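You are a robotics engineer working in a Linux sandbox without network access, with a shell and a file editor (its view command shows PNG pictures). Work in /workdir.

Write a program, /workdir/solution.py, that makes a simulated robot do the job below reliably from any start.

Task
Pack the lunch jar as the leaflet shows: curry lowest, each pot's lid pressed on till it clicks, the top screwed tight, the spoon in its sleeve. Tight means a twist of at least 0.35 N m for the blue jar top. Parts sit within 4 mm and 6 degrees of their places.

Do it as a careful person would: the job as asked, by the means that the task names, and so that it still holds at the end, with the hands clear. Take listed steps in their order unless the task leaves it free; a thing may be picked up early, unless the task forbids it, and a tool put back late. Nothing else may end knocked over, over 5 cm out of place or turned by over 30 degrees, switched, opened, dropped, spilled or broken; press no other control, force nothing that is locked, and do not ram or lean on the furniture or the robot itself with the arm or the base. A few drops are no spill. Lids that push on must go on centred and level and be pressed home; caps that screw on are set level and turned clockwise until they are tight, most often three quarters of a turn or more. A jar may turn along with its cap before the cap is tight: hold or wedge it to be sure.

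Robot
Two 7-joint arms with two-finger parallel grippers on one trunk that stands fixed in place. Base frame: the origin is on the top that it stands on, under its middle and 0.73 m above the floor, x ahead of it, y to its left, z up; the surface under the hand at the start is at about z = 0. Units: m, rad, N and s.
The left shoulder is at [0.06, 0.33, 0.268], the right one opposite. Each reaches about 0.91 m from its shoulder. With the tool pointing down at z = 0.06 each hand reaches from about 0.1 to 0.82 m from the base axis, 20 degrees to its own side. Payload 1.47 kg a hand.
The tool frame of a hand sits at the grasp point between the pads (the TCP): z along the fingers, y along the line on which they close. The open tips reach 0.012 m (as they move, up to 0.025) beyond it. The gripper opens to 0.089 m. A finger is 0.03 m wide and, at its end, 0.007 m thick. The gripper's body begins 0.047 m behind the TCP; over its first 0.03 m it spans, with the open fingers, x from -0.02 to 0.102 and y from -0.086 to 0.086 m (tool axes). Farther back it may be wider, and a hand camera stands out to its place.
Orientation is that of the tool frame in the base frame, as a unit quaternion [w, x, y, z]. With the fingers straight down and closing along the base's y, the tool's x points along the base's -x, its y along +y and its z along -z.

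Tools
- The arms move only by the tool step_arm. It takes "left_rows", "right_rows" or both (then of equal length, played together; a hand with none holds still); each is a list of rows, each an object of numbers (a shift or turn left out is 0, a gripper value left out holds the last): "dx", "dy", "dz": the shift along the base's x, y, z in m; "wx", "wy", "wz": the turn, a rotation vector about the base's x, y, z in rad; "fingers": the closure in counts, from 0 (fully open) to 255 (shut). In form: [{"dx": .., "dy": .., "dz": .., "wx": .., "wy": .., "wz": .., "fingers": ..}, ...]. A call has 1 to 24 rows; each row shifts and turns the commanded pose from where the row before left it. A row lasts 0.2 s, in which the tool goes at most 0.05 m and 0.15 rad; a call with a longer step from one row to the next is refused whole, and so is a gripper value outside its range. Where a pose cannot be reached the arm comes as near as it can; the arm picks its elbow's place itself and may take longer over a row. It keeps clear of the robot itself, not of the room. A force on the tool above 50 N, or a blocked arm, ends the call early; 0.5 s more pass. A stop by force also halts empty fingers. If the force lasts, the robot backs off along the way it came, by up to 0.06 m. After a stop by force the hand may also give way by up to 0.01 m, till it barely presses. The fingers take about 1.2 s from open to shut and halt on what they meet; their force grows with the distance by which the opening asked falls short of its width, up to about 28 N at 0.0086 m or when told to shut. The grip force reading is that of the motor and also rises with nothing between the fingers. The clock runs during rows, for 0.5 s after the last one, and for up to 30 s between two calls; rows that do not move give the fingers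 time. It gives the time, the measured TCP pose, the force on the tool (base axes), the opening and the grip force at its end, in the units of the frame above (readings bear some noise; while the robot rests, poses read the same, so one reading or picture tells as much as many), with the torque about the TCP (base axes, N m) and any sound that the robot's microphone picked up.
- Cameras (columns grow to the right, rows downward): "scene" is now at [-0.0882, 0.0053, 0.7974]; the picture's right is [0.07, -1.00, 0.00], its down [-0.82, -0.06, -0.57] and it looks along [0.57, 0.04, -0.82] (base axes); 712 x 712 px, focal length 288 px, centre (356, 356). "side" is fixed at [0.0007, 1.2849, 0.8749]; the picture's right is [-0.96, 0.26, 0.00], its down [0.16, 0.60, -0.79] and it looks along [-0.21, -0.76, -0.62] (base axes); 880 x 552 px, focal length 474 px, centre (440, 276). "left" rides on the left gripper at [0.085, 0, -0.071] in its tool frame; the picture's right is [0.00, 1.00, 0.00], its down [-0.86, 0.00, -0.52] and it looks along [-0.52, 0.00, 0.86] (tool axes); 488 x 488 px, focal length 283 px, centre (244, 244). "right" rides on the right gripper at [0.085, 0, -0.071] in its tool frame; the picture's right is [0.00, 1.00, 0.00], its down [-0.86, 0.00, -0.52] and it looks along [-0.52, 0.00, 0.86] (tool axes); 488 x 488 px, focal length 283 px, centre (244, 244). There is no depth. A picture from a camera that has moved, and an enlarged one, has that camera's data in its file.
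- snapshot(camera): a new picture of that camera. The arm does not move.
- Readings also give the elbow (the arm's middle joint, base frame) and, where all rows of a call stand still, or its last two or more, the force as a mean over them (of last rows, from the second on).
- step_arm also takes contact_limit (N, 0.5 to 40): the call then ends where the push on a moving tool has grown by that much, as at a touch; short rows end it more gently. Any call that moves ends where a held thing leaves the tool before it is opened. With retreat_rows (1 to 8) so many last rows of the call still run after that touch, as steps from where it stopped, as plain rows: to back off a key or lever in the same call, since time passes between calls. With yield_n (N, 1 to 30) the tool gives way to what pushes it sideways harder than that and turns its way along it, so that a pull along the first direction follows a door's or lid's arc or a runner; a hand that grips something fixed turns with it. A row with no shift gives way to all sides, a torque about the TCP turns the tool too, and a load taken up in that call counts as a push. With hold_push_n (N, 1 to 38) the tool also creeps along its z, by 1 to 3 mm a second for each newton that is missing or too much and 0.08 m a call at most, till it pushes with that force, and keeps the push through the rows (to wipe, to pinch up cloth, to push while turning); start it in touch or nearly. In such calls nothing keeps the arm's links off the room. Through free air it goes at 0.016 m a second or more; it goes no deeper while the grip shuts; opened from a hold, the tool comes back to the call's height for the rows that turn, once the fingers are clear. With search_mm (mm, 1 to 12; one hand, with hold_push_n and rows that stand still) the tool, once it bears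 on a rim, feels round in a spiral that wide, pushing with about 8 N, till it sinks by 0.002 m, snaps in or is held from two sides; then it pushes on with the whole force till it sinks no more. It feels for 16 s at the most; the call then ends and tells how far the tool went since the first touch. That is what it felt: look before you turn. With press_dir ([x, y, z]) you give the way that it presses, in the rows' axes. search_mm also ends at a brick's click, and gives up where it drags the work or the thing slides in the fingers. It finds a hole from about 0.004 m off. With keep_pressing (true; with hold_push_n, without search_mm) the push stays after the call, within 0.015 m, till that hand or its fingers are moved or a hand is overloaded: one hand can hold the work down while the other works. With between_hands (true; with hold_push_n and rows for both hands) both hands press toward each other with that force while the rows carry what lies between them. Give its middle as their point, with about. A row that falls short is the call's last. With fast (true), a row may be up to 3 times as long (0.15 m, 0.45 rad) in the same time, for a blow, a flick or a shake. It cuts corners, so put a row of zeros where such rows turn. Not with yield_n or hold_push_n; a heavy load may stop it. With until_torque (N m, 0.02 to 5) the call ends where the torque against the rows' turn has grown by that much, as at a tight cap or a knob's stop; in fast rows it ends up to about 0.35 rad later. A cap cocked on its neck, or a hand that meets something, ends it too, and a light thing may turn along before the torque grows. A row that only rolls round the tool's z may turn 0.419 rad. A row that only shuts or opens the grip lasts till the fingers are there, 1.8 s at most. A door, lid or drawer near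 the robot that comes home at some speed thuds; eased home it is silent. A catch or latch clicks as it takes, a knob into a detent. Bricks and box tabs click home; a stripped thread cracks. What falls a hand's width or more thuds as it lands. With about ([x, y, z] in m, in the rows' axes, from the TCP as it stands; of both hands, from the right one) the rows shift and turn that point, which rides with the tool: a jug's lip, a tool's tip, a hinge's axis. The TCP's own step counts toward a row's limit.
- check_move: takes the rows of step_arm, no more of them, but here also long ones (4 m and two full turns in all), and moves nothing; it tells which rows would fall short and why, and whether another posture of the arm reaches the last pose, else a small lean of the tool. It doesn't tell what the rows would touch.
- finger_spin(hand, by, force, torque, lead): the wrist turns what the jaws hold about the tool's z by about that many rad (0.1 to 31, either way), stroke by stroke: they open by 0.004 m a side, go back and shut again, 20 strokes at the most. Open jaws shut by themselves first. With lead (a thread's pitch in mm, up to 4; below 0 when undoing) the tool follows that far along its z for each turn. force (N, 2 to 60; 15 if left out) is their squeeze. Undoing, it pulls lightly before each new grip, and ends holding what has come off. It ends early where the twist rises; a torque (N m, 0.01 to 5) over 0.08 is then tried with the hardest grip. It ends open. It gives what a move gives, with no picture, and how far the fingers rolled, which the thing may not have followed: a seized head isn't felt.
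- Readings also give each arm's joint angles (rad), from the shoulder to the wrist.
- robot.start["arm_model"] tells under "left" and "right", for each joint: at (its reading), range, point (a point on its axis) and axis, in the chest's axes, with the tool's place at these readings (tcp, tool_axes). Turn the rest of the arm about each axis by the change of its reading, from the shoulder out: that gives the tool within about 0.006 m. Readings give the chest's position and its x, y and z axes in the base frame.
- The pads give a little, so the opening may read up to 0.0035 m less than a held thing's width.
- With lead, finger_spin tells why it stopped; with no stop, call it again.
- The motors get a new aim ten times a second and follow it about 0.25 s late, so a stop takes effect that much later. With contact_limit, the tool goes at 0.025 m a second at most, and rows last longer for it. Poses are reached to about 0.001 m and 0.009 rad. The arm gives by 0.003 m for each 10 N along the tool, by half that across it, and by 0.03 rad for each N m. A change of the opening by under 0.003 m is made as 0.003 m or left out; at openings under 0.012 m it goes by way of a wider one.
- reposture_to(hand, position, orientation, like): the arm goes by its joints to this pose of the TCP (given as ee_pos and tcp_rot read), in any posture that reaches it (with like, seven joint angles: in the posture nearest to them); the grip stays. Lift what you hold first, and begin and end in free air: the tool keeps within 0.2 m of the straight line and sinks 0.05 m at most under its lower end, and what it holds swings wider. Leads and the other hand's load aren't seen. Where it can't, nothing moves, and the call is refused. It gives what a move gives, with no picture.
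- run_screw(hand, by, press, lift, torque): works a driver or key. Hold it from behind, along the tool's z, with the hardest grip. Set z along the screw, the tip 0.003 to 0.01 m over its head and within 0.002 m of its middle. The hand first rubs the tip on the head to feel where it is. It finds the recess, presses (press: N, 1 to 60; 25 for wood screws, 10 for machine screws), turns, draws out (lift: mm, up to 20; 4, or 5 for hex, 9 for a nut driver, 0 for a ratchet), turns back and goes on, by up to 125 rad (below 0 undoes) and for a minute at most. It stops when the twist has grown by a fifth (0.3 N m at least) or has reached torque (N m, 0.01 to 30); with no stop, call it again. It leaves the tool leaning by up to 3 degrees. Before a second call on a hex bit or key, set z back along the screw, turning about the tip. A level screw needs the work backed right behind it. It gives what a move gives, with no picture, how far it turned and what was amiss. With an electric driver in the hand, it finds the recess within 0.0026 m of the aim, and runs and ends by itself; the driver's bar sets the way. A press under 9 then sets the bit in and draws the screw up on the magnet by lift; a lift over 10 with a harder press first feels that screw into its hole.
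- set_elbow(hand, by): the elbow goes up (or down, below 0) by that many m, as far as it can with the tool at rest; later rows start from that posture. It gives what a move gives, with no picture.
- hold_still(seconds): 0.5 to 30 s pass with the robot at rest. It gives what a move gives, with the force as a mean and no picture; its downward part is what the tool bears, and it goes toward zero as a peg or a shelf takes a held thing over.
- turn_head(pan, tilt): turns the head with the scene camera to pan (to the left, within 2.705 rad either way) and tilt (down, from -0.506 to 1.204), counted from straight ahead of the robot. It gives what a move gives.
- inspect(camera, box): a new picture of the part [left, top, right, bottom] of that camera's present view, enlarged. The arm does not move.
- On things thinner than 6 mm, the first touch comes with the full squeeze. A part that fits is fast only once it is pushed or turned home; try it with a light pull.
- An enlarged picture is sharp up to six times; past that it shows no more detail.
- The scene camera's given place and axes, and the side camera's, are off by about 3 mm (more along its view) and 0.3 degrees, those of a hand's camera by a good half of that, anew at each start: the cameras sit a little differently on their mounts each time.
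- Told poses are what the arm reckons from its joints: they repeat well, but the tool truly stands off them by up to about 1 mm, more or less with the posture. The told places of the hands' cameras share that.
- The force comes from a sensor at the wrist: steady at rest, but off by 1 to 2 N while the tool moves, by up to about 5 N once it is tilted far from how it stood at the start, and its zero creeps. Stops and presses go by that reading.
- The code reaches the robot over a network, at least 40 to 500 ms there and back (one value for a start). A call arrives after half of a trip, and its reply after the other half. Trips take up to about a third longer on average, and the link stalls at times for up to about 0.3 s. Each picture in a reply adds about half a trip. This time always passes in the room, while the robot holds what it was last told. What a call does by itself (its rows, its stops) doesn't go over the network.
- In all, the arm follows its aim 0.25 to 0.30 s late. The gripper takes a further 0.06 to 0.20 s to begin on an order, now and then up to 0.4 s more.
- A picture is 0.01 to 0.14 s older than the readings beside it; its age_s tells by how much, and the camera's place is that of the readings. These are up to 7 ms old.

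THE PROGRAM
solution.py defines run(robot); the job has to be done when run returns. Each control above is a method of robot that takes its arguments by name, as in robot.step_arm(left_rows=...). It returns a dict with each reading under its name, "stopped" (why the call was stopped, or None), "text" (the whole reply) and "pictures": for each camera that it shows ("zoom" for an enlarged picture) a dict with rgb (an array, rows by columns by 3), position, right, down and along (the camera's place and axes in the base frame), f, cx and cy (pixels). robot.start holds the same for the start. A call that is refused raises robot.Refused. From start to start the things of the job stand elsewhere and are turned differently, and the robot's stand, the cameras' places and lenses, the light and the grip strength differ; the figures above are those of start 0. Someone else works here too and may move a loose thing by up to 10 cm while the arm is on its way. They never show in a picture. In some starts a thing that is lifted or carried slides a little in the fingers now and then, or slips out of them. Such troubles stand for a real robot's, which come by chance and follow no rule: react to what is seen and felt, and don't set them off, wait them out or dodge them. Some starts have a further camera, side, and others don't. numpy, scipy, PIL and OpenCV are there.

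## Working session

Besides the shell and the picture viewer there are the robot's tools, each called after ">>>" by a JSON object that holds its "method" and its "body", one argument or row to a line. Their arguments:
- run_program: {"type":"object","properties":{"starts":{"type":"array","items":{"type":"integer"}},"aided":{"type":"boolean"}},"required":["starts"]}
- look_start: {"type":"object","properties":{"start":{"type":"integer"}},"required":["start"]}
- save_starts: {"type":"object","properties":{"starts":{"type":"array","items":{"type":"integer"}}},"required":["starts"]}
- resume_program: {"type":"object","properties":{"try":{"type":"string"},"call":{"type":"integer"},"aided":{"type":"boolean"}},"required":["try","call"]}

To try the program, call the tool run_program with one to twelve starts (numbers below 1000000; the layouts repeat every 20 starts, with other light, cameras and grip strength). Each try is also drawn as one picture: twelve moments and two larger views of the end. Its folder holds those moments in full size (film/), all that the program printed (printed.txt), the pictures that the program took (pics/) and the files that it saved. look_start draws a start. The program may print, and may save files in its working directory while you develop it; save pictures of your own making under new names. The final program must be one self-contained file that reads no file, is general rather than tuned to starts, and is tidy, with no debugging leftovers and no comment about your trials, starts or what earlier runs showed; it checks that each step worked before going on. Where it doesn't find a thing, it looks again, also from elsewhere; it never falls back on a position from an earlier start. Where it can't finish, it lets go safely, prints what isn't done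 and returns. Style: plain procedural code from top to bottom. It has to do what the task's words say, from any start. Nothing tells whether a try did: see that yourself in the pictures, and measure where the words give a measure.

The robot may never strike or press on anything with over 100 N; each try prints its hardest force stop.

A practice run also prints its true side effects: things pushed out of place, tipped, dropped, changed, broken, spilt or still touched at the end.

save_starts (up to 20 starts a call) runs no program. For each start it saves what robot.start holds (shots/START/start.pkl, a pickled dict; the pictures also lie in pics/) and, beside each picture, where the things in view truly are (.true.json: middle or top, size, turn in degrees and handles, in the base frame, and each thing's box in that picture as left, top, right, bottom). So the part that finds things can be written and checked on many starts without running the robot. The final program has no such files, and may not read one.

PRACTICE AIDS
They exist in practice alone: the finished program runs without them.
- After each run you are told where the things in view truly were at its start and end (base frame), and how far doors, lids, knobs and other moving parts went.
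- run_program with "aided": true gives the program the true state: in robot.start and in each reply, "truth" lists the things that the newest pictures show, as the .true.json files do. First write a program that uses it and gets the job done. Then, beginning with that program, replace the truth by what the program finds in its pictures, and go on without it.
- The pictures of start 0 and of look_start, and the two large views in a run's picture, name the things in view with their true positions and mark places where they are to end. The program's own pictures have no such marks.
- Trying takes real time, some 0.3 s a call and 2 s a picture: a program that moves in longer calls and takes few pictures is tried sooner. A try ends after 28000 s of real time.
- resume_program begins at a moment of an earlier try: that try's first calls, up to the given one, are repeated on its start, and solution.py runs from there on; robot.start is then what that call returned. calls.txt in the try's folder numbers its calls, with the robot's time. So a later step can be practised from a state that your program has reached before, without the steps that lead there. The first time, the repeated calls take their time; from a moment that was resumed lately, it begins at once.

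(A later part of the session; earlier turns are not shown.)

```bash
cd /workdir && cat src/f_act.py
```

```text
# ---------------------------------------------------------------- handling

def weight_on(robot, hand):
    """The downward pull on a hand at rest, from the sensor's own zero."""
    return -call(robot, "hold_still", seconds=0.5)[hand + "_mean force"][2]


def lift_by(robot, hand, height):
    rise_to(robot, hand, tool_pose(hand)[0][2] + height)


def facing(down, toward):
    """Tool axes with the fingers along one direction and the camera's side nearest to another."""
    x = toward - down * (toward @ down)
    x /= np.linalg.norm(x)
    return np.column_stack([x, np.cross(down, x), down])


def lid_grip(lid, axes, depth):
    """Where the TCP goes for the fingertips to be a depth into a lid's recess."""
    lean = np.abs(lid["axes"][:, 2] @ axes)
    tips = lid["position"] + lid["axes"][:, 2] * (LID_HEIGHT - depth + 0.015 * lean[0] + 0.017 * lean[1])
    return tips - axes[:, 2] * TIP_REACH


def lid_options(name, depth, leans):
    """Tool poses astride a lid's bar: square to the lid or, at a cost, leaning clear of an arm's stand."""
    lid = world[name]
    normal, bar = lid["axes"][:, 2], lid["axes"][:, 0]
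    away = away_from_stands(lid["position"])
    options = []
    for upright in [normal] + [turn(np.cross(UP, away) * lean) @ UP for lean in leans]:
        for sense in (1, -1):
            axes = facing(-upright, sense * bar)
            lean = np.abs(normal @ axes)
            options += [(hand, lid_grip(lid, axes, depth), axes, 25 * lean[0] + 40 * lean[1]) for hand in HANDS]
    return options


def hover_over_lid(robot, name, depth, leans, purpose):
    """Hold open fingers over a lid's bar and measure the lid.  Gives the hand."""
    for _ in range(3):
        goal = choose(lid_options(name, depth, leans), LID_OPENING, name, purpose)
        hand, before = goal["hand"], world[name]["axes"]
        travel(robot, goal, goal["position"][2] + 0.09)
        set_fingers(robot, hand, LID_OPENING)
        axes = measure(look(robot, hand), name)["axes"]
        if abs(axes[:, 0] @ before[:, 0]) > 0.97 and axes[:, 2] @ before[:, 2] > 0.99:
            return hand
    raise RuntimeError(f"the {name} keeps changing")


def straddle_bar(robot, hand, name, depth):
    """Bring hovering fingers down on both sides of a lid's bar, with one more look on the way."""
    axes = tool_pose(hand)[1]
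    for height in (0.035, 0.0):
        bar = world[name]["axes"][:, 0]
        axes = facing(axes[:, 2], bar * np.sign(bar @ axes[:, 0]))
        position = lid_grip(world[name], axes, depth)
        if height:
            go_to(robot, hand, position - axes[:, 2] * height, axes, touch=6)
            measure(look(robot, hand), name, 0.004)
    move_to(robot, hand, position, axes, touch=3, pace=0.003)
    if np.linalg.norm(tool_pose(hand)[0] - position) > 0.004:
        raise RuntimeError(f"the fingers met something at the {name}")


def grip(robot, hand, name, width):
    """Shut the fingers on a thing and note how it sits in them."""
    set_fingers(robot, hand, 0.0)
    if abs(opening_of(hand) - width) > 0.004:
        set_fingers(robot, hand, min(FULL_OPENING, max(width, opening_of(hand)) + 0.01))
        raise RuntimeError(f"the fingers did not close on the {name}")
    position, axes = tool_pose(hand)
    held.update(hand=hand, name=name, width=opening_of(hand),
                position=(world[name]["position"] - position) @ axes, axes=axes.T @ world[name]["axes"])


def release(robot, opening):
    """Open the fingers and note where what they held now stands."""
    hand, name = held["hand"], held["name"]
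    position, axes = tool_pose(hand)
    shift_stack(name, position + axes @ held["position"] - world[name]["position"])
    world[name]["axes"] = axes @ held["axes"]
    held.clear()
    set_fingers(robot, hand, opening)


def holding_pose(position, yaw):
    """The tool pose that puts the load level at a place."""
    axes = turn(UP * yaw) @ held["axes"].T
    return position - axes @ held["position"], axes


def plan_placing(target, position, yaws, purpose):
    """The plan that sets the load at a place, turned by one of the yaws (each with its cost), and that yaw."""
    options = [(held["hand"], *holding_pose(position, yaw), cost) for yaw, cost in yaws]
    goal = choose(options, held["width"], target, purpose)
    return goal, yaw_of(goal["axes"] @ held["axes"])


def bring_over(robot, target, seat, entry, yaws):
    """Hold a round load level just over a round target.

    Seat and entry are the heights of the load's foot over the target's foot when it is home and when it
    first comes level with the target's rim.  Gives the yaw that the load is held at.
    """
    hand, cover = held["hand"], uppermost(target)
    goal, yaw = plan_placing(target, world[target]["position"] + UP * seat, yaws, f"to place the {held['name']}")
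    travel(robot, goal, goal["position"][2] + entry - seat + 0.045, back=0.05)
    measure(measure_load(look(robot, hand)), cover, least=0.45)
    position, axes = holding_pose(world[target]["position"] + UP * (entry + 0.012), yaw)
    go_to(robot, hand, at_height(position, tool_pose(hand)[0][2]), axes)
    for _ in range(4):
        go_to(robot, hand, position, axes, touch=6)
        view = measure_load(look(robot, hand))
        if cover != target:
            hide(view, world[cover]["position"] + outline(cover)[:16])
        measure(view, target, 0.0 if cover == target else 0.003, least=0.22)
        position, axes = holding_pose(world[target]["position"] + UP * (entry + 0.012), yaw)
        if apart(position, tool_pose(hand)[0]) < 0.002 and axes[:, 2] @ tool_pose(hand)[1][:, 2] > np.cos(0.03):
            return yaw
    raise RuntimeError(f"the {held['name']} does not stay put in the fingers")


def lower_load(robot, position, yaw, touch, pace):
    """Lower the load toward a place till it touches.  Gives how far its foot is still over that place."""
    hand = held["hand"]
    goal, axes = holding_pose(position, yaw)
    move_to(robot, hand, goal, axes, touch, pace)
    return tool_pose(hand)[0][2] - goal[2]


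# ---------------------------------------------------------------- the steps of the job

def take_lid(robot, colour):
    """Lift a lid by its bar; the weight tells whether its pot comes with it."""
    lid, pot = colour + " lid", colour + " pot"
    depth, leans = (0.0075, (0.0, 0.09)) if lid in fastened else (0.009, (0.0, 0.09, 0.18, 0.26))
    hand = hover_over_lid(robot, lid, depth, leans, f"to lift the {pot if lid in fastened else lid}")
    straddle_bar(robot, hand, lid, depth)
    empty = weight_on(robot, hand)
    grip(robot, hand, lid, BAR_WIDTH)
    go_to(robot, hand, tool_pose(hand)[0] + UP * 0.03)
    weight = weight_on(robot, hand) - empty
    dbg("weight", round(weight, 2))  #D
    if weight > 1.1:
        resting_on[lid] = pot
        fastened.add(lid)
    else:
        resting_on.pop(lid, None)
        fastened.discard(lid)
    measure_load(look(robot, hand))


def set_lid(robot, colour):
    """Take a lid by its bar and let it settle into its pot."""
    lid, pot = colour + " lid", colour + " pot"
    if not held:
        take_lid(robot, colour)
    if lid in fastened:
        return
    hand = held["hand"]
    yaw = bring_over(robot, pot, lid_seat(colour), POT_HEIGHT[colour], [(yaw, 0) for yaw in YAWS])
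    seat = world[pot]["position"] + UP * lid_seat(colour)
    sounds.clear()
    short = lower_load(robot, seat - UP * 0.003, yaw, 2, 0.0015) - 0.003
    dbg("lid short", round(short, 4))  #D
    if 0.004 < short < 0.013:
        step(robot, hand, [{}] * 4, hold_push_n=3, search_mm=3)
        short = tool_pose(hand)[0][2] - holding_pose(seat, yaw)[0][2]
        dbg("lid short", round(short, 4), readings["text"].split("first touch")[-1].split("\n")[0][:40])  #D
    if not -0.002 < short < 0.004:
        raise RuntimeError(f"the {lid} did not go into its pot")
    release(robot, LID_OPENING)
    world[pot]["position"] = at_height(world[lid]["position"], BOARD_TOP)
    resting_on[lid] = pot
    lift_by(robot, hand, 0.04)


def press_lid(robot, colour):
    """Press a level lid home with both fingertips till it clicks; if it does not, take it up again."""
    lid = colour + " lid"
    hand = hover_over_lid(robot, lid, RECESS_DEPTH, (), f"to press the {lid}")
    if tilt_of(world[lid]["axes"]) < 0.07 and world[lid]["position"][2] < BOARD_TOP + lid_seat(colour) + 0.005:
        straddle_bar(robot, hand, lid, RECESS_DEPTH)
        for force in (20, 28):
            step(robot, hand, [{}] * 8, hold_push_n=force, yield_n=1)
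            if "snap" in " ".join(sounds):
                fastened.add(lid)
                break
        lift_by(robot, hand, 0.04)
    if lid not in fastened:
        take_lid(robot, colour)
    if lid not in fastened:
        raise RuntimeError(f"the {lid} did not click")


def stow_pot(robot, colour):
    """Carry a closed pot by its lid's bar and stand it in the jar, the bar in line with the sleeve."""
    lid, pot = colour + " lid", colour + " pot"
    if not held:
        take_lid(robot, colour)
    if lid not in fastened:
        raise RuntimeError(f"the {lid} came off its pot")
    hand, sleeve = held["hand"], yaw_of(world["jar"]["axes"])
    seat = JAR_FLOOR + sum(POT_HEIGHT[each] + FLANGE for each in ORDER[:ORDER.index(colour)]) + lid_seat(colour)
    yaws = [(sleeve, 0), (sleeve + np.pi, 0)] + [(yaw, 12) for yaw in YAWS]
    yaw = bring_over(robot, "jar", seat, JAR_HEIGHT + lid_seat(colour), yaws)
    home = world["jar"]["position"] + UP * seat
    lowest = home + UP * max(-0.002, BOARD_TOP + JAR_HEIGHT - DEEPEST_IN_JAR - holding_pose(home, yaw)[0][2])
    if lower_load(robot, lowest + UP * 0.009, yaw, 4, 0.004) > 0.003:
        raise RuntimeError(f"the {pot} caught in the jar")
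    short = lower_load(robot, lowest, yaw, 2, 0.001)
    dbg("pot short", round(short, 4), tool_pose(hand)[0])  #D
    release(robot, 0.019)
    shift_stack(lid, UP * (home[2] - world[lid]["position"][2]))
    resting_on[pot] = "jar"
    rise_to(robot, hand, BOARD_TOP + JAR_HEIGHT + 0.07)
    try: measure(look(robot, hand), lid, 0.003)  #D
    except RuntimeError: pass  #D


def reach_top(robot, purpose, roll=None):
    """Bring open fingers down round the top's knob, looking twice on the way.  Gives the hand."""
    reach = UP * (TOP_DISC + TIP_REACH)
    options = [(hand, world["top"]["position"] + reach, pointing_down(yaw), 0) for hand in HANDS for yaw in YAWS]
    goal = choose(options, KNOB_OPENING, "top", purpose)
    goal = goal if roll is None else rolled(goal, roll * SIDE[goal["hand"]])
    hand = goal["hand"]
    travel(robot, goal, goal["position"][2] + 0.09)
    set_fingers(robot, hand, KNOB_OPENING)
    position = measure(look(robot, hand), "top")["position"] + reach
    go_to(robot, hand, position + UP * 0.035, goal["axes"], touch=6)
    position = measure(look(robot, hand), "top", 0.004)["position"] + reach
    move_to(robot, hand, position, goal["axes"], touch=4, pace=0.004)
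    if np.linalg.norm(tool_pose(hand)[0] - position) > 0.004:
        raise RuntimeError("the fingers met something at the top")
    return hand


def set_top(robot):
    """Take the top by its knob and stand it level on the jar's neck."""
    if not held:
        hand = reach_top(robot, "to lift the top")
        grip(robot, hand, "top", 2 * KNOB_R)
        go_to(robot, hand, tool_pose(hand)[0] + UP * 0.03)
        measure_load(look(robot, hand))
    hand, stack = held["hand"], JAR_FLOOR + sum(POT_HEIGHT.values()) + 3 * FLANGE
    yaw = bring_over(robot, "jar", TOP_START, stack, [(yaw, 0) for yaw in YAWS])
    home = world["jar"]["position"] + UP * TOP_START
    if lower_load(robot, home + UP * 0.008, yaw, 4, 0.004) > 0.003:
        raise RuntimeError("the top caught on the pots")
    short = lower_load(robot, home - UP * 0.003, yaw, 2.5, 0.001) - 0.003
    dbg("top short", round(short, 4), tool_pose(hand)[0])  #D
    if short > 0.0025:
        raise RuntimeError("the top caught on the jar's rim")
    release(robot, KNOB_OPENING)
    world["top"] = {"position": home, "axes": np.eye(3)}
    resting_on["top"] = "jar"
    lift_by(robot, hand, 0.04)


def clamp_knob(robot, hand):
    set_fingers(robot, hand, 0.0)
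    if abs(opening_of(hand) - 2 * KNOB_R) > 0.004:
        set_fingers(robot, hand, KNOB_OPENING)
        raise RuntimeError("the fingers did not close on the top's knob")


def run_top_down(robot, hand):
    """Turn the top clockwise, stroke by stroke, till it meets its seat."""
    middle, axes = tool_pose(hand)
    for _ in range(6):
        clamp_knob(robot, hand)
        stopped = step(robot, hand, [{"wz": -0.15}] * 24, hold_push_n=6, until_torque=0.2)["stopped"]
        turned = (yaw_of(axes) - yaw_of(tool_pose(hand)[1]) + 0.3) % (2 * np.pi) - 0.3
        dbg("stroke", tool_pose(hand)[0], readings[hand + "_torque"], readings[hand + "_wrist_force"], round(np.degrees(turned)), np.round(readings[hand + "_joint angles"], 2))  #D
        sunk = UP * THREAD_PITCH * turned / (2 * np.pi)
        if stopped and (world["top"]["position"] - sunk)[2] > BOARD_TOP + TOP_SEAT + 0.004:
            step(robot, hand, [{"wz": (turned + 0.5) / 24}] * 24, hold_push_n=3)
            set_fingers(robot, hand, KNOB_OPENING)
            raise RuntimeError("the top jammed on its thread and was turned back")
        world["top"]["position"], middle = world["top"]["position"] - sunk, middle - sunk
        set_fingers(robot, hand, KNOB_OPENING)
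        step(robot, hand, [{"dz": 0.002}] + [{"wz": turned / 12}] * 12)
        go_to(robot, hand, middle, axes)
        if stopped:
            return
    raise RuntimeError("the top's thread does not take")


def screw_top(robot):
    """Run the top down, then tighten it in small steps against the wrist's torque reading.

    A growing push keeps the jar from turning along.
    """
    hand = reach_top(robot, "to turn the top", roll=1.8)
    run_top_down(robot, hand)
    idle = readings[hand + "_torque"][2]
    clamp_knob(robot, hand)
    for push in np.linspace(12, 30, 14):
        reply = step(robot, hand, [{"wz": -0.03}] * 2 + [{}] * 2, hold_push_n=float(push))
        twist = reply[hand + "_torque"][2] - idle
        dbg("twist", tool_pose(hand)[0], round(twist, 2), readings[hand + "_wrist_force"])  #D
        if twist >= TIGHTENING:
            break
    set_fingers(robot, hand, KNOB_OPENING)
    lift_by(robot, hand, 0.04)
    if twist < TIGHTENING or measure(look(robot, hand), "top", 0.006)["position"][2] > BOARD_TOP + TOP_SEAT + 0.004:
        raise RuntimeError("the top did not get tight on its seat")
    fastened.add("top")


def measure_held_spoon(robot):
    """Measure how the spoon hangs in the fingers.  Gives an enlarged view with the spoon marked."""
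    hand = held["hand"]
    position, axes = tool_pose(hand)
    around = np.array([(x, y, z) for x in (-0.03, 0.02) for y in (-0.025, 0.025) for z in (-0.005, 0.18)])
    view = hand_view(hand, enlarged(robot, hand, look(robot, hand), position + around @ axes.T), 1.0)
    x, y, z = (np.append(axis, ANY) for axis in axes.T)
    pose = {"position": position + axes @ held["position"], "axes": axes @ held["axes"]}
    swings = [np.append(np.cross(axis, pose["position"] - position), axis) for axis in axes.T[:2]]
    pose = search([view], spoon_edges(0.0), pose, [0.0007 * y, 0.006 * swings[0], 0.008 * swings[1], 0.0012 * z], 4)
    pose = refine([view], spoon_edges(0.0), pose, [0.0005 * x, 0.0005 * y, 0.0005 * z, *(0.004 * np.array(swings))])
    dbg("load spoon", "%.2f" % pose["score"], ((pose["position"] - position) @ axes * 1000).round(1), "tilt", np.degrees((axes.T @ pose["axes"])[:2, 2]).round(1), "w", opening_of(hand), truth_of("spoon", pose))  #D
    if pose["score"] < 0.3:
        raise RuntimeError("the spoon does not sit right in the fingers")
    held.update(position=(pose["position"] - position) @ axes, axes=axes.T @ pose["axes"])
    hide(view, pose["position"] + spoon_edges(0.0)[:, 0] @ pose["axes"].T)
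    return view


def take_spoon(robot):
    """Draw the spoon from its stand by the edges of its bowl."""
    grasp = np.array([0.011, 0.0, SPOON_LENGTH - 0.016])
    spoon = world["spoon"]
    options = [(hand, spoon["position"] + spoon["axes"] @ grasp, spoon["axes"] @ FLIP, 0) for hand in HANDS]
    goal = choose(options, 0.056, "spoon", "to lift the spoon")
    hand = goal["hand"]
    find_sleeve(views_round_jar(robot, hand))
    travel(robot, goal, goal["position"][2] + 0.065)
    set_fingers(robot, hand, 0.056)
    for height in (0.035, 0.0):
        view = look(robot, hand)
        spoon = search([view], spoon_edges(STAND_HEIGHT), spoon, [0.001 * X, 0.001 * Y], 15)
        spoon = refine([view], spoon_edges(STAND_HEIGHT), spoon, [0.001 * X, 0.001 * Y])
        dbg("spoon", fmt(spoon), truth_of("spoon", spoon))  #D
        if spoon["score"] < 0.3:
            raise RuntimeError("the spoon is not in its stand")
        go_to(robot, hand, spoon["position"] + spoon["axes"] @ grasp + UP * height, spoon["axes"] @ FLIP, touch=4)
    world["spoon"] = spoon
    grip(robot, hand, "spoon", BOWL_WIDTH)
    go_to(robot, hand, tool_pose(hand)[0] + UP * (STAND_HEIGHT + 0.015), touch=8)
    measure_held_spoon(robot)


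def sheathe_spoon(robot):
    """Lower the spoon's handle into the sleeve, the dome of its bowl toward the jar."""
    if not held:
        take_spoon(robot)
    hand, jar = held["hand"], world["jar"]
    home = jar["position"] + jar["axes"] @ [SLOT_R, 0, SLEEVE_FLOOR]
    goal, yaw = plan_placing("jar", home, [(yaw_of(jar["axes"]), 0)], "to place the spoon")
    travel(robot, goal, goal["position"][2] + SLEEVE_HEIGHT)
    for _ in range(6):
        mouth = jar["position"] + jar["axes"] @ [SLOT_R, 0, SLEEVE_HEIGHT]
        go_to(robot, hand, *holding_pose(mouth + UP * 0.012, yaw), touch=3)
        view = measure_held_spoon(robot)
        jar = search([view], sleeve_edges(), jar, [0.0005 * X, 0.0005 * Y], 12)
        jar = refine([view], sleeve_edges(), jar, [0.0005 * X, 0.0005 * Y])
        dbg("sleeve", fmt(jar), truth_of("jar", jar))  #D
        mouth = jar["position"] + jar["axes"] @ [SLOT_R, 0, SLEEVE_HEIGHT]
        if apart(holding_pose(mouth, yaw)[0], tool_pose(hand)[0]) > 0.002:
            continue
        move_to(robot, hand, *holding_pose(mouth + UP * 0.003, yaw), touch=2, pace=0.003)
        dbg("off", ((tool_pose(hand)[0] - holding_pose(mouth, yaw)[0]) @ jar["axes"] * 1000).round(1))  #D
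        if lower_load(robot, mouth - UP * 0.008, yaw, 1.5, 0.001) < 0.003:
            break
    else:
        raise RuntimeError("the spoon does not go into the sleeve")
    short = lower_load(robot, at_height(mouth, home[2] + 0.001), yaw, 3, 0.003)
    dbg("spoon short", round(short, 4), tool_pose(hand)[0])  #D
    release(robot, 0.05)
    resting_on["spoon"] = "jar"
    rise_to(robot, hand, 0.22)
```

```bash
cd /workdir; cat ed.py probe.py rp.py lg.sh; cat t19.py; ls runs
```

```text
def sub(fn, old, new, count=1):
    s=open(fn).read()
    assert s.count(old)>=1, (fn, old)
    assert count!=1 or s.count(old)==1, (fn, old, s.count(old))
    open(fn,'w').write(s.replace(old,new))
def between(fn, first, last, new):
    """replace from the start of first up to (not including) last"""
    s=open(fn).read(); i=s.index(first); j=s.index(last,i+1) if last else len(s)
    open(fn,'w').write(s[:i]+new+s[j:])
A,B,C,D,E,F,G=['/workdir/src/'+f for f in ('a_head.py','b_arm.py','c_move.py','d_see.py','e_look.py','f_act.py','g_run.py')]
"""probe.py RUN N body.py : solution.py = all parts + program state as of the last picture up to call N + body (defines probe(robot))"""
import sys, pickle, base64, glob, numpy as np
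run, n, body = sys.argv[1], int(sys.argv[2]), sys.argv[3]
last = None
with open('/workdir/runs/%s/pics.pkl' % run, 'rb') as f:
    while True:
        try: r = pickle.load(f)
        except EOFError: break
        if r['n'] <= n: last = r
start = pickle.load(open('/workdir/shots/0/start.pkl', 'rb'))
def plain(x):
    if isinstance(x, np.ndarray): return {'__a': x.tolist()}
    if isinstance(x, dict): return {k: plain(v) for k, v in x.items()}
    if isinstance(x, (set, list, tuple)): return [plain(v) for v in x]
    if isinstance(x, np.generic): return x.item()
    return x
state = plain({k: last[k] for k in ('world', 'arms', 'held', 'resting_on', 'fastened')})
model = plain({k: start[k] for k in ('arm_model', 'chest position')})
src = ''.join(open(f).read() for f in sorted(glob.glob('/workdir/src/[a-g]_*.py')) + ['/workdir/src/z_debug.py'])
src += '''

STATE = %r
MODEL = %r
def unplain(x):
    if isinstance(x, dict): return np.array(x['__a']) if '__a' in x else {k: unplain(v) for k, v in x.items()}
    return x
def run(robot):
    begin(robot); s = unplain(STATE); NCALL[0] = %d
    readings.update(robot.start); load_arms(MODEL)
    world.update(s['world']); held.update(s['held']); resting_on.update(s['resting_on']); fastened.update(s['fastened']); lost.clear()
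    for h in HANDS: arms[h].update({'lens error': s['arms'][h]['lens'], 'calibrated': True})
    probe(robot)
''' % (state, model, n) + open(body).read()
open('/workdir/solution.py', 'w').write(src)
print('state from picture', last['n'])
"""replay helpers"""
import pickle, numpy as np, time, sys, cv2, glob, json
from PIL import Image
src=''.join(open('/workdir/src/'+f).read() for f in ('a_head.py','b_arm.py','c_move.py','d_see.py','e_look.py','f_act.py','g_run.py','z_debug.py'))
exec(src)
np.set_printoptions(precision=4,suppress=True,linewidth=170)
def dbg(*a): print(*a)
def recs(run):
    out=[]
    with open('/workdir/runs/%s/pics.pkl'%run,'rb') as f:
        while True:
            try: out.append(pickle.load(f))
            except EOFError: return out
def restore(r):
    readings.clear(); readings.update(r['readings']); world.clear(); world.update({k:dict(v) for k,v in r['world'].items()})
    if not arms: load_arms(pickle.load(open('/workdir/shots/0/start.pkl','rb')))
    for h in HANDS:
        arms[h]['lens error']=r['arms'][h]['lens']
    held.clear(); held.update(r.get('held',{})); resting_on.clear(); resting_on.update(r.get('resting_on',{})); fastened.clear(); fastened.update(r.get('fastened',()))
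    TRUTH.clear()
    for t in r['readings'].get('truth') or []:
        if 'size' in t: TRUTH[t['name']]=t
    return hand_view(r['camera'],r['pic'],0.8 if r['pic']['f']<330 else 1.0) if r['camera']!='scene' else prepare(r['pic'],1.0)
def draw(view,items,zoom=3,pad=25,size=None,shade=True):
    P=[]
    for edges,pose in items:
        pts=edges[:,0]@pose['axes'].T+pose['position']; sh=((view['position']-pts)*(edges[:,2]@pose['axes'].T)).sum(-1)>=0
        P.append(project(view,pts[sh]))
    P=np.concatenate(P); c=(P.min(0)+P.max(0))/2; h=(P.max(0)-P.min(0)).max()/2+pad
    size=size or int(2*h*zoom); z=size/(2*h)
    M=np.array([[z,0,-(c[0]-h)*z+0.5*z-0.5],[0,z,-(c[1]-h)*z+0.5*z-0.5]])
    rgb=view['rgb'].copy()
    if shade: rgb[view['seen']<0.5]=rgb[view['seen']<0.5]*0.75+[0,40,40]
    im=cv2.warpAffine(rgb.clip(0,255).astype('u1'),M,(size,size),flags=cv2.INTER_CUBIC)
    for p in P:
        q=((p-c+h)*z-0.5)*16; cv2.circle(im,(int(q[0]),int(q[1])),22,(255,0,255),-1,cv2.LINE_AA,4)
    return im
def sheet(fn,ims,cols=4):
    sz=ims[0].shape[0]; sw=ims[0].shape[1]; rows=(len(ims)+cols-1)//cols; W=Image.new('RGB',(cols*sw,rows*sz))
    for k,i in enumerate(ims): W.paste(Image.fromarray(i),((k%cols)*sw,(k//cols)*sz))
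    W.save(fn)
#!/bin/bash
# lg.sh RUN FROM TO : log lines of calls FROM..TO
awk -v a=${2:-0} -v b=${3:-9999} '$1>=a && $1<=b' /workdir/runs/$1/log.txt | sed 's/the force on the tool changed by as much as was[a-z ]*/touch/; s/ (left hand)//; s/ (right hand)//; s/  */ /g' | cut -c1-${W:-170}
from rp import *
from scipy.optimize import minimize
def dbg(*a): pass
items=[]
for run in ('026_start102','026_start112','026_start114'):
    log=[l.split() for l in open('runs/%s/log.txt'%run) if len(l.split())>3]
    ns={int(l[0]) for l in log if l[2]=='spoon' and l[3]!='short' or l[2:4]==['load','spoon']}
    for r in recs(run):
        if r['n'] in ns:
            v=restore(r); t=TRUTH['lunch spoon']; ax=turn(UP*np.radians(t['yaw']))
            items.append((v,{'position':np.array(t['centre'])-UP*.064+.001*ax[:,0],'axes':ax},bool(held),t,r['n']))
PALE=np.array([-.3,0.1,.95])
def bowl(p,c=ANY):
    x,a,b,zc=p[:4]
    return np.array([[(x,a*np.sin(t),zc-b*np.cos(t)),(0,a*np.cos(t),b*np.sin(t)),ANY,c] for t in np.linspace(.55,3.05,24)])
def stand(p):
    x,y,z=p[4:7]
    return np.concatenate([line((x,0,z),(x,y,z),ANY,count=8),line((x,y,z),(-x,y,z),ANY,count=8),line((x,y,0),(x,y,z),ANY,count=6),line((x,0,0),(x,y,0),ANY,count=6)])
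def handle(low,c=ANY):
    return np.concatenate([line((.0015,.007,low),(.0015,.007,.082),c,count=16),line((.0015,0,low),(.0015,.007,low),c,count=6)])
def model(p,h):
    return both_sides(np.concatenate([bowl(p),handle(0)])) if h else both_sides(np.concatenate([bowl(p,PALE),handle(.03,PALE),stand(p)]))
p=np.array([.0025,.017,.023,.105,.012,.017,.030])
poses=[q for _,q,*_ in items]
for it in range(4):
    for k,(v,_,h,t,n) in enumerate(items):
        mv=[.0005*X,.0005*Y]+([.0005*Z,.004*ROLL,.004*PITCH] if h else [])
        if it==0: poses[k]=search([v],model(p,h),poses[k],[.0007*X,.0007*Y]+([.0007*Z,.01*ROLL,.01*PITCH] if h else []),2)
        poses[k]=refine([v],model(p,h),poses[k],mv)
    f=lambda p:-np.mean([edge_score([v],model(p,h),q['position'][None],q['axes'])[0] for (v,_,h,*_),q in zip(items,poses)])
    for j in range(7):
        c=p[j]+np.arange(-12,13)*.00025; s=[f(np.r_[p[:j],x,p[j+1:]]) for x in c]; p[j]=c[np.argmin(s)]
    print(p*1e3,f(p))
ims=[]
for (v,q0,h,t,n),q in zip(items,poses):
    c=q['position']+q['axes']@[-.001,0,.064]
    print(n,h,'%.2f'%q['score'],((c-t['centre'])@q0['axes']*1e3).round(1),'tilt %.1f'%np.degrees(tilt_of(q['axes'])),t['tilt'])
    ims.append(draw(v,[(model(p,h),q)],size=400,shade=False))
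sheet('/tmp/a.png',ims,5)
002_start0
003_start0
004_start0
005_start5
006_start0
007_start0
008_start0
009_start0
010_start0
011_start0
013_start10
013_start9
014_start10
014_start9
015_start100
015_start101
015_start102
015_start103
015_start104
015_start105
015_start106
015_start107
015_start108
015_start111
015_start112
015_start113
016_start114
016_start115
016_start116
016_start117
016_start118
016_start119
016_start129
016_start130
017_start0
017_start102
017_start112
017_start9
018_start0
018_start102
018_start112
018_start9
019_start5
020_start5
021_start0
021_start102
021_start112
021_start114
022_start0
023_start112
024_start0
024_start112
024_start114
025_start0
026_start0
026_start102
026_start112
026_start114
027_start102
```

```bash
cd /workdir && ./lg.sh 026_start0 120 200; ls runs/026_start0 runs/026_start0/film | head -40
```

```text
122 214s load green lid 0.78 [-0.3 -0.6 30.8] tilt [ 0.4 -0. ] w 0.0141 | err [0.9 0.4 0.9] true yaw -90 tilt 1
122 214s measure jar [0.2656 0.0006 0.012 ] yaw 0.0 tilt 0.0 score 0.84 moved [0.9 0.4 0. ] | err [0.6 0.6 0. ] true yaw -90 tilt 0
125 218s load green lid 0.77 [-0.2 -0.5 30.8] tilt [ 0.3 -0. ] w 0.0141 | err [0.2 0.4 0.7] true yaw -91 tilt 1
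125 218s measure jar [0.265 0.0013 0.012 ] yaw 0.0 tilt 0.0 score 0.54 moved [-0.6 0.7 0. ] | err [0. 1.3 0. ] true yaw -90 tilt 0
127 226s step_arm ['stopped in row 9: touch'] [0.2646, 0.0011, 0.1215] [0.3, -0.1, -2.4] 0.0141
127 226s pot short 0.0027 [0.2646 0.0011 0.1215]
130 228s measure green lid [0.265 0.0015 0.0896] yaw 89.9 tilt 0.8 score 0.91 moved [-0. 0.3 -0.4] | err [-0. 1.5 -0.4] true yaw -90 tilt 0
130 228s plan to lift the red lid left 2.5 [ 1.13 0.74 0.2 1.54 -0.18 0.87 -0.18] tilt 0
133 232s measure red lid [ 0.2357 -0.2668 0.011 ] yaw -89.8 tilt 1.4 score 1.11 moved [ 3.4 1.1 -1. ] | err [ 0.6 1. -1. ] true yaw -90 tilt 0
135 236s measure red lid [ 0.236 -0.2587 0.0117] yaw -86.1 tilt 14.4 score 0.06 moved [0.4 8.1 0.7] | err [-66.5 6.1 -0.6] true yaw -93 tilt 0
135 236s TROUBLE the red lid is not where it was
141 244s found top [ 0.3775 -0.155 0.012 ] yaw 0.0 tilt 0.0 score 1.09 | err [-1.5 1. -0.5] true yaw 175 tilt 0
141 244s found jar [0.2638 0.0013 0.012 ] yaw 0.0 tilt 0.0 score 0.81 | err [-1.2 1.3 0. ] true yaw -90 tilt 0
141 244s found red lid [ 0.2979 -0.2639 0.012 ] yaw 87.3 tilt 1.0 score 0.99 | err [-3. 0.1 -0. ] true yaw -93 tilt 0
141 244s found red pot [ 0.2319 -0.1436 0.012 ] yaw 0.0 tilt 0.0 score 0.81 | err [-3.1 1.4 0. ] true yaw -90 tilt 0
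141 244s TROUBLE no hand has room to lift the red lid
144 247s found top [ 0.3775 -0.1549 0.012 ] yaw 0.0 tilt 0.0 score 1.09 | err [-1.5 1.1 -0.5] true yaw 175 tilt 0
144 247s found jar [0.2638 0.0013 0.012 ] yaw 0.0 tilt 0.0 score 0.81 | err [-1.2 1.3 0. ] true yaw -90 tilt 0
144 247s found red lid [ 0.2979 -0.2639 0.012 ] yaw 87.3 tilt 1.0 score 0.99 | err [-3. 0.1 -0. ] true yaw -93 tilt 0
144 247s found red pot [ 0.2319 -0.1436 0.012 ] yaw 0.0 tilt 0.0 score 0.81 | err [-3.1 1.4 0. ] true yaw -90 tilt 0
144 247s TROUBLE no hand has room to lift the red lid
147 250s found top [ 0.3775 -0.1549 0.012 ] yaw 0.0 tilt 0.0 score 1.09 | err [-1.5 1.1 -0.5] true yaw 175 tilt 0
147 250s found jar [0.2638 0.0013 0.012 ] yaw 0.0 tilt 0.0 score 0.81 | err [-1.2 1.3 0. ] true yaw -90 tilt 0
147 250s found red lid [ 0.2979 -0.2639 0.012 ] yaw 87.3 tilt 1.0 score 0.99 | err [-3. 0.1 -0. ] true yaw -93 tilt 0
147 250s found red pot [ 0.2319 -0.1436 0.012 ] yaw 0.0 tilt 0.0 score 0.80 | err [-3.1 1.4 0. ] true yaw -90 tilt 0
147 250s TROUBLE no hand has room to lift the red lid
runs/026_start0:
calls.txt
film
film.png
log.txt
pics
pics.pkl
printed.txt
solution.py

runs/026_start0/film:
00_0s.png
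01_12s.png
02_38s.png
03_56s.png
04_76s.png
05_94s.png
06_119s.png
07_146s.png
08_173s.png
09_204s.png
10_245s.png
11_251s.png
```

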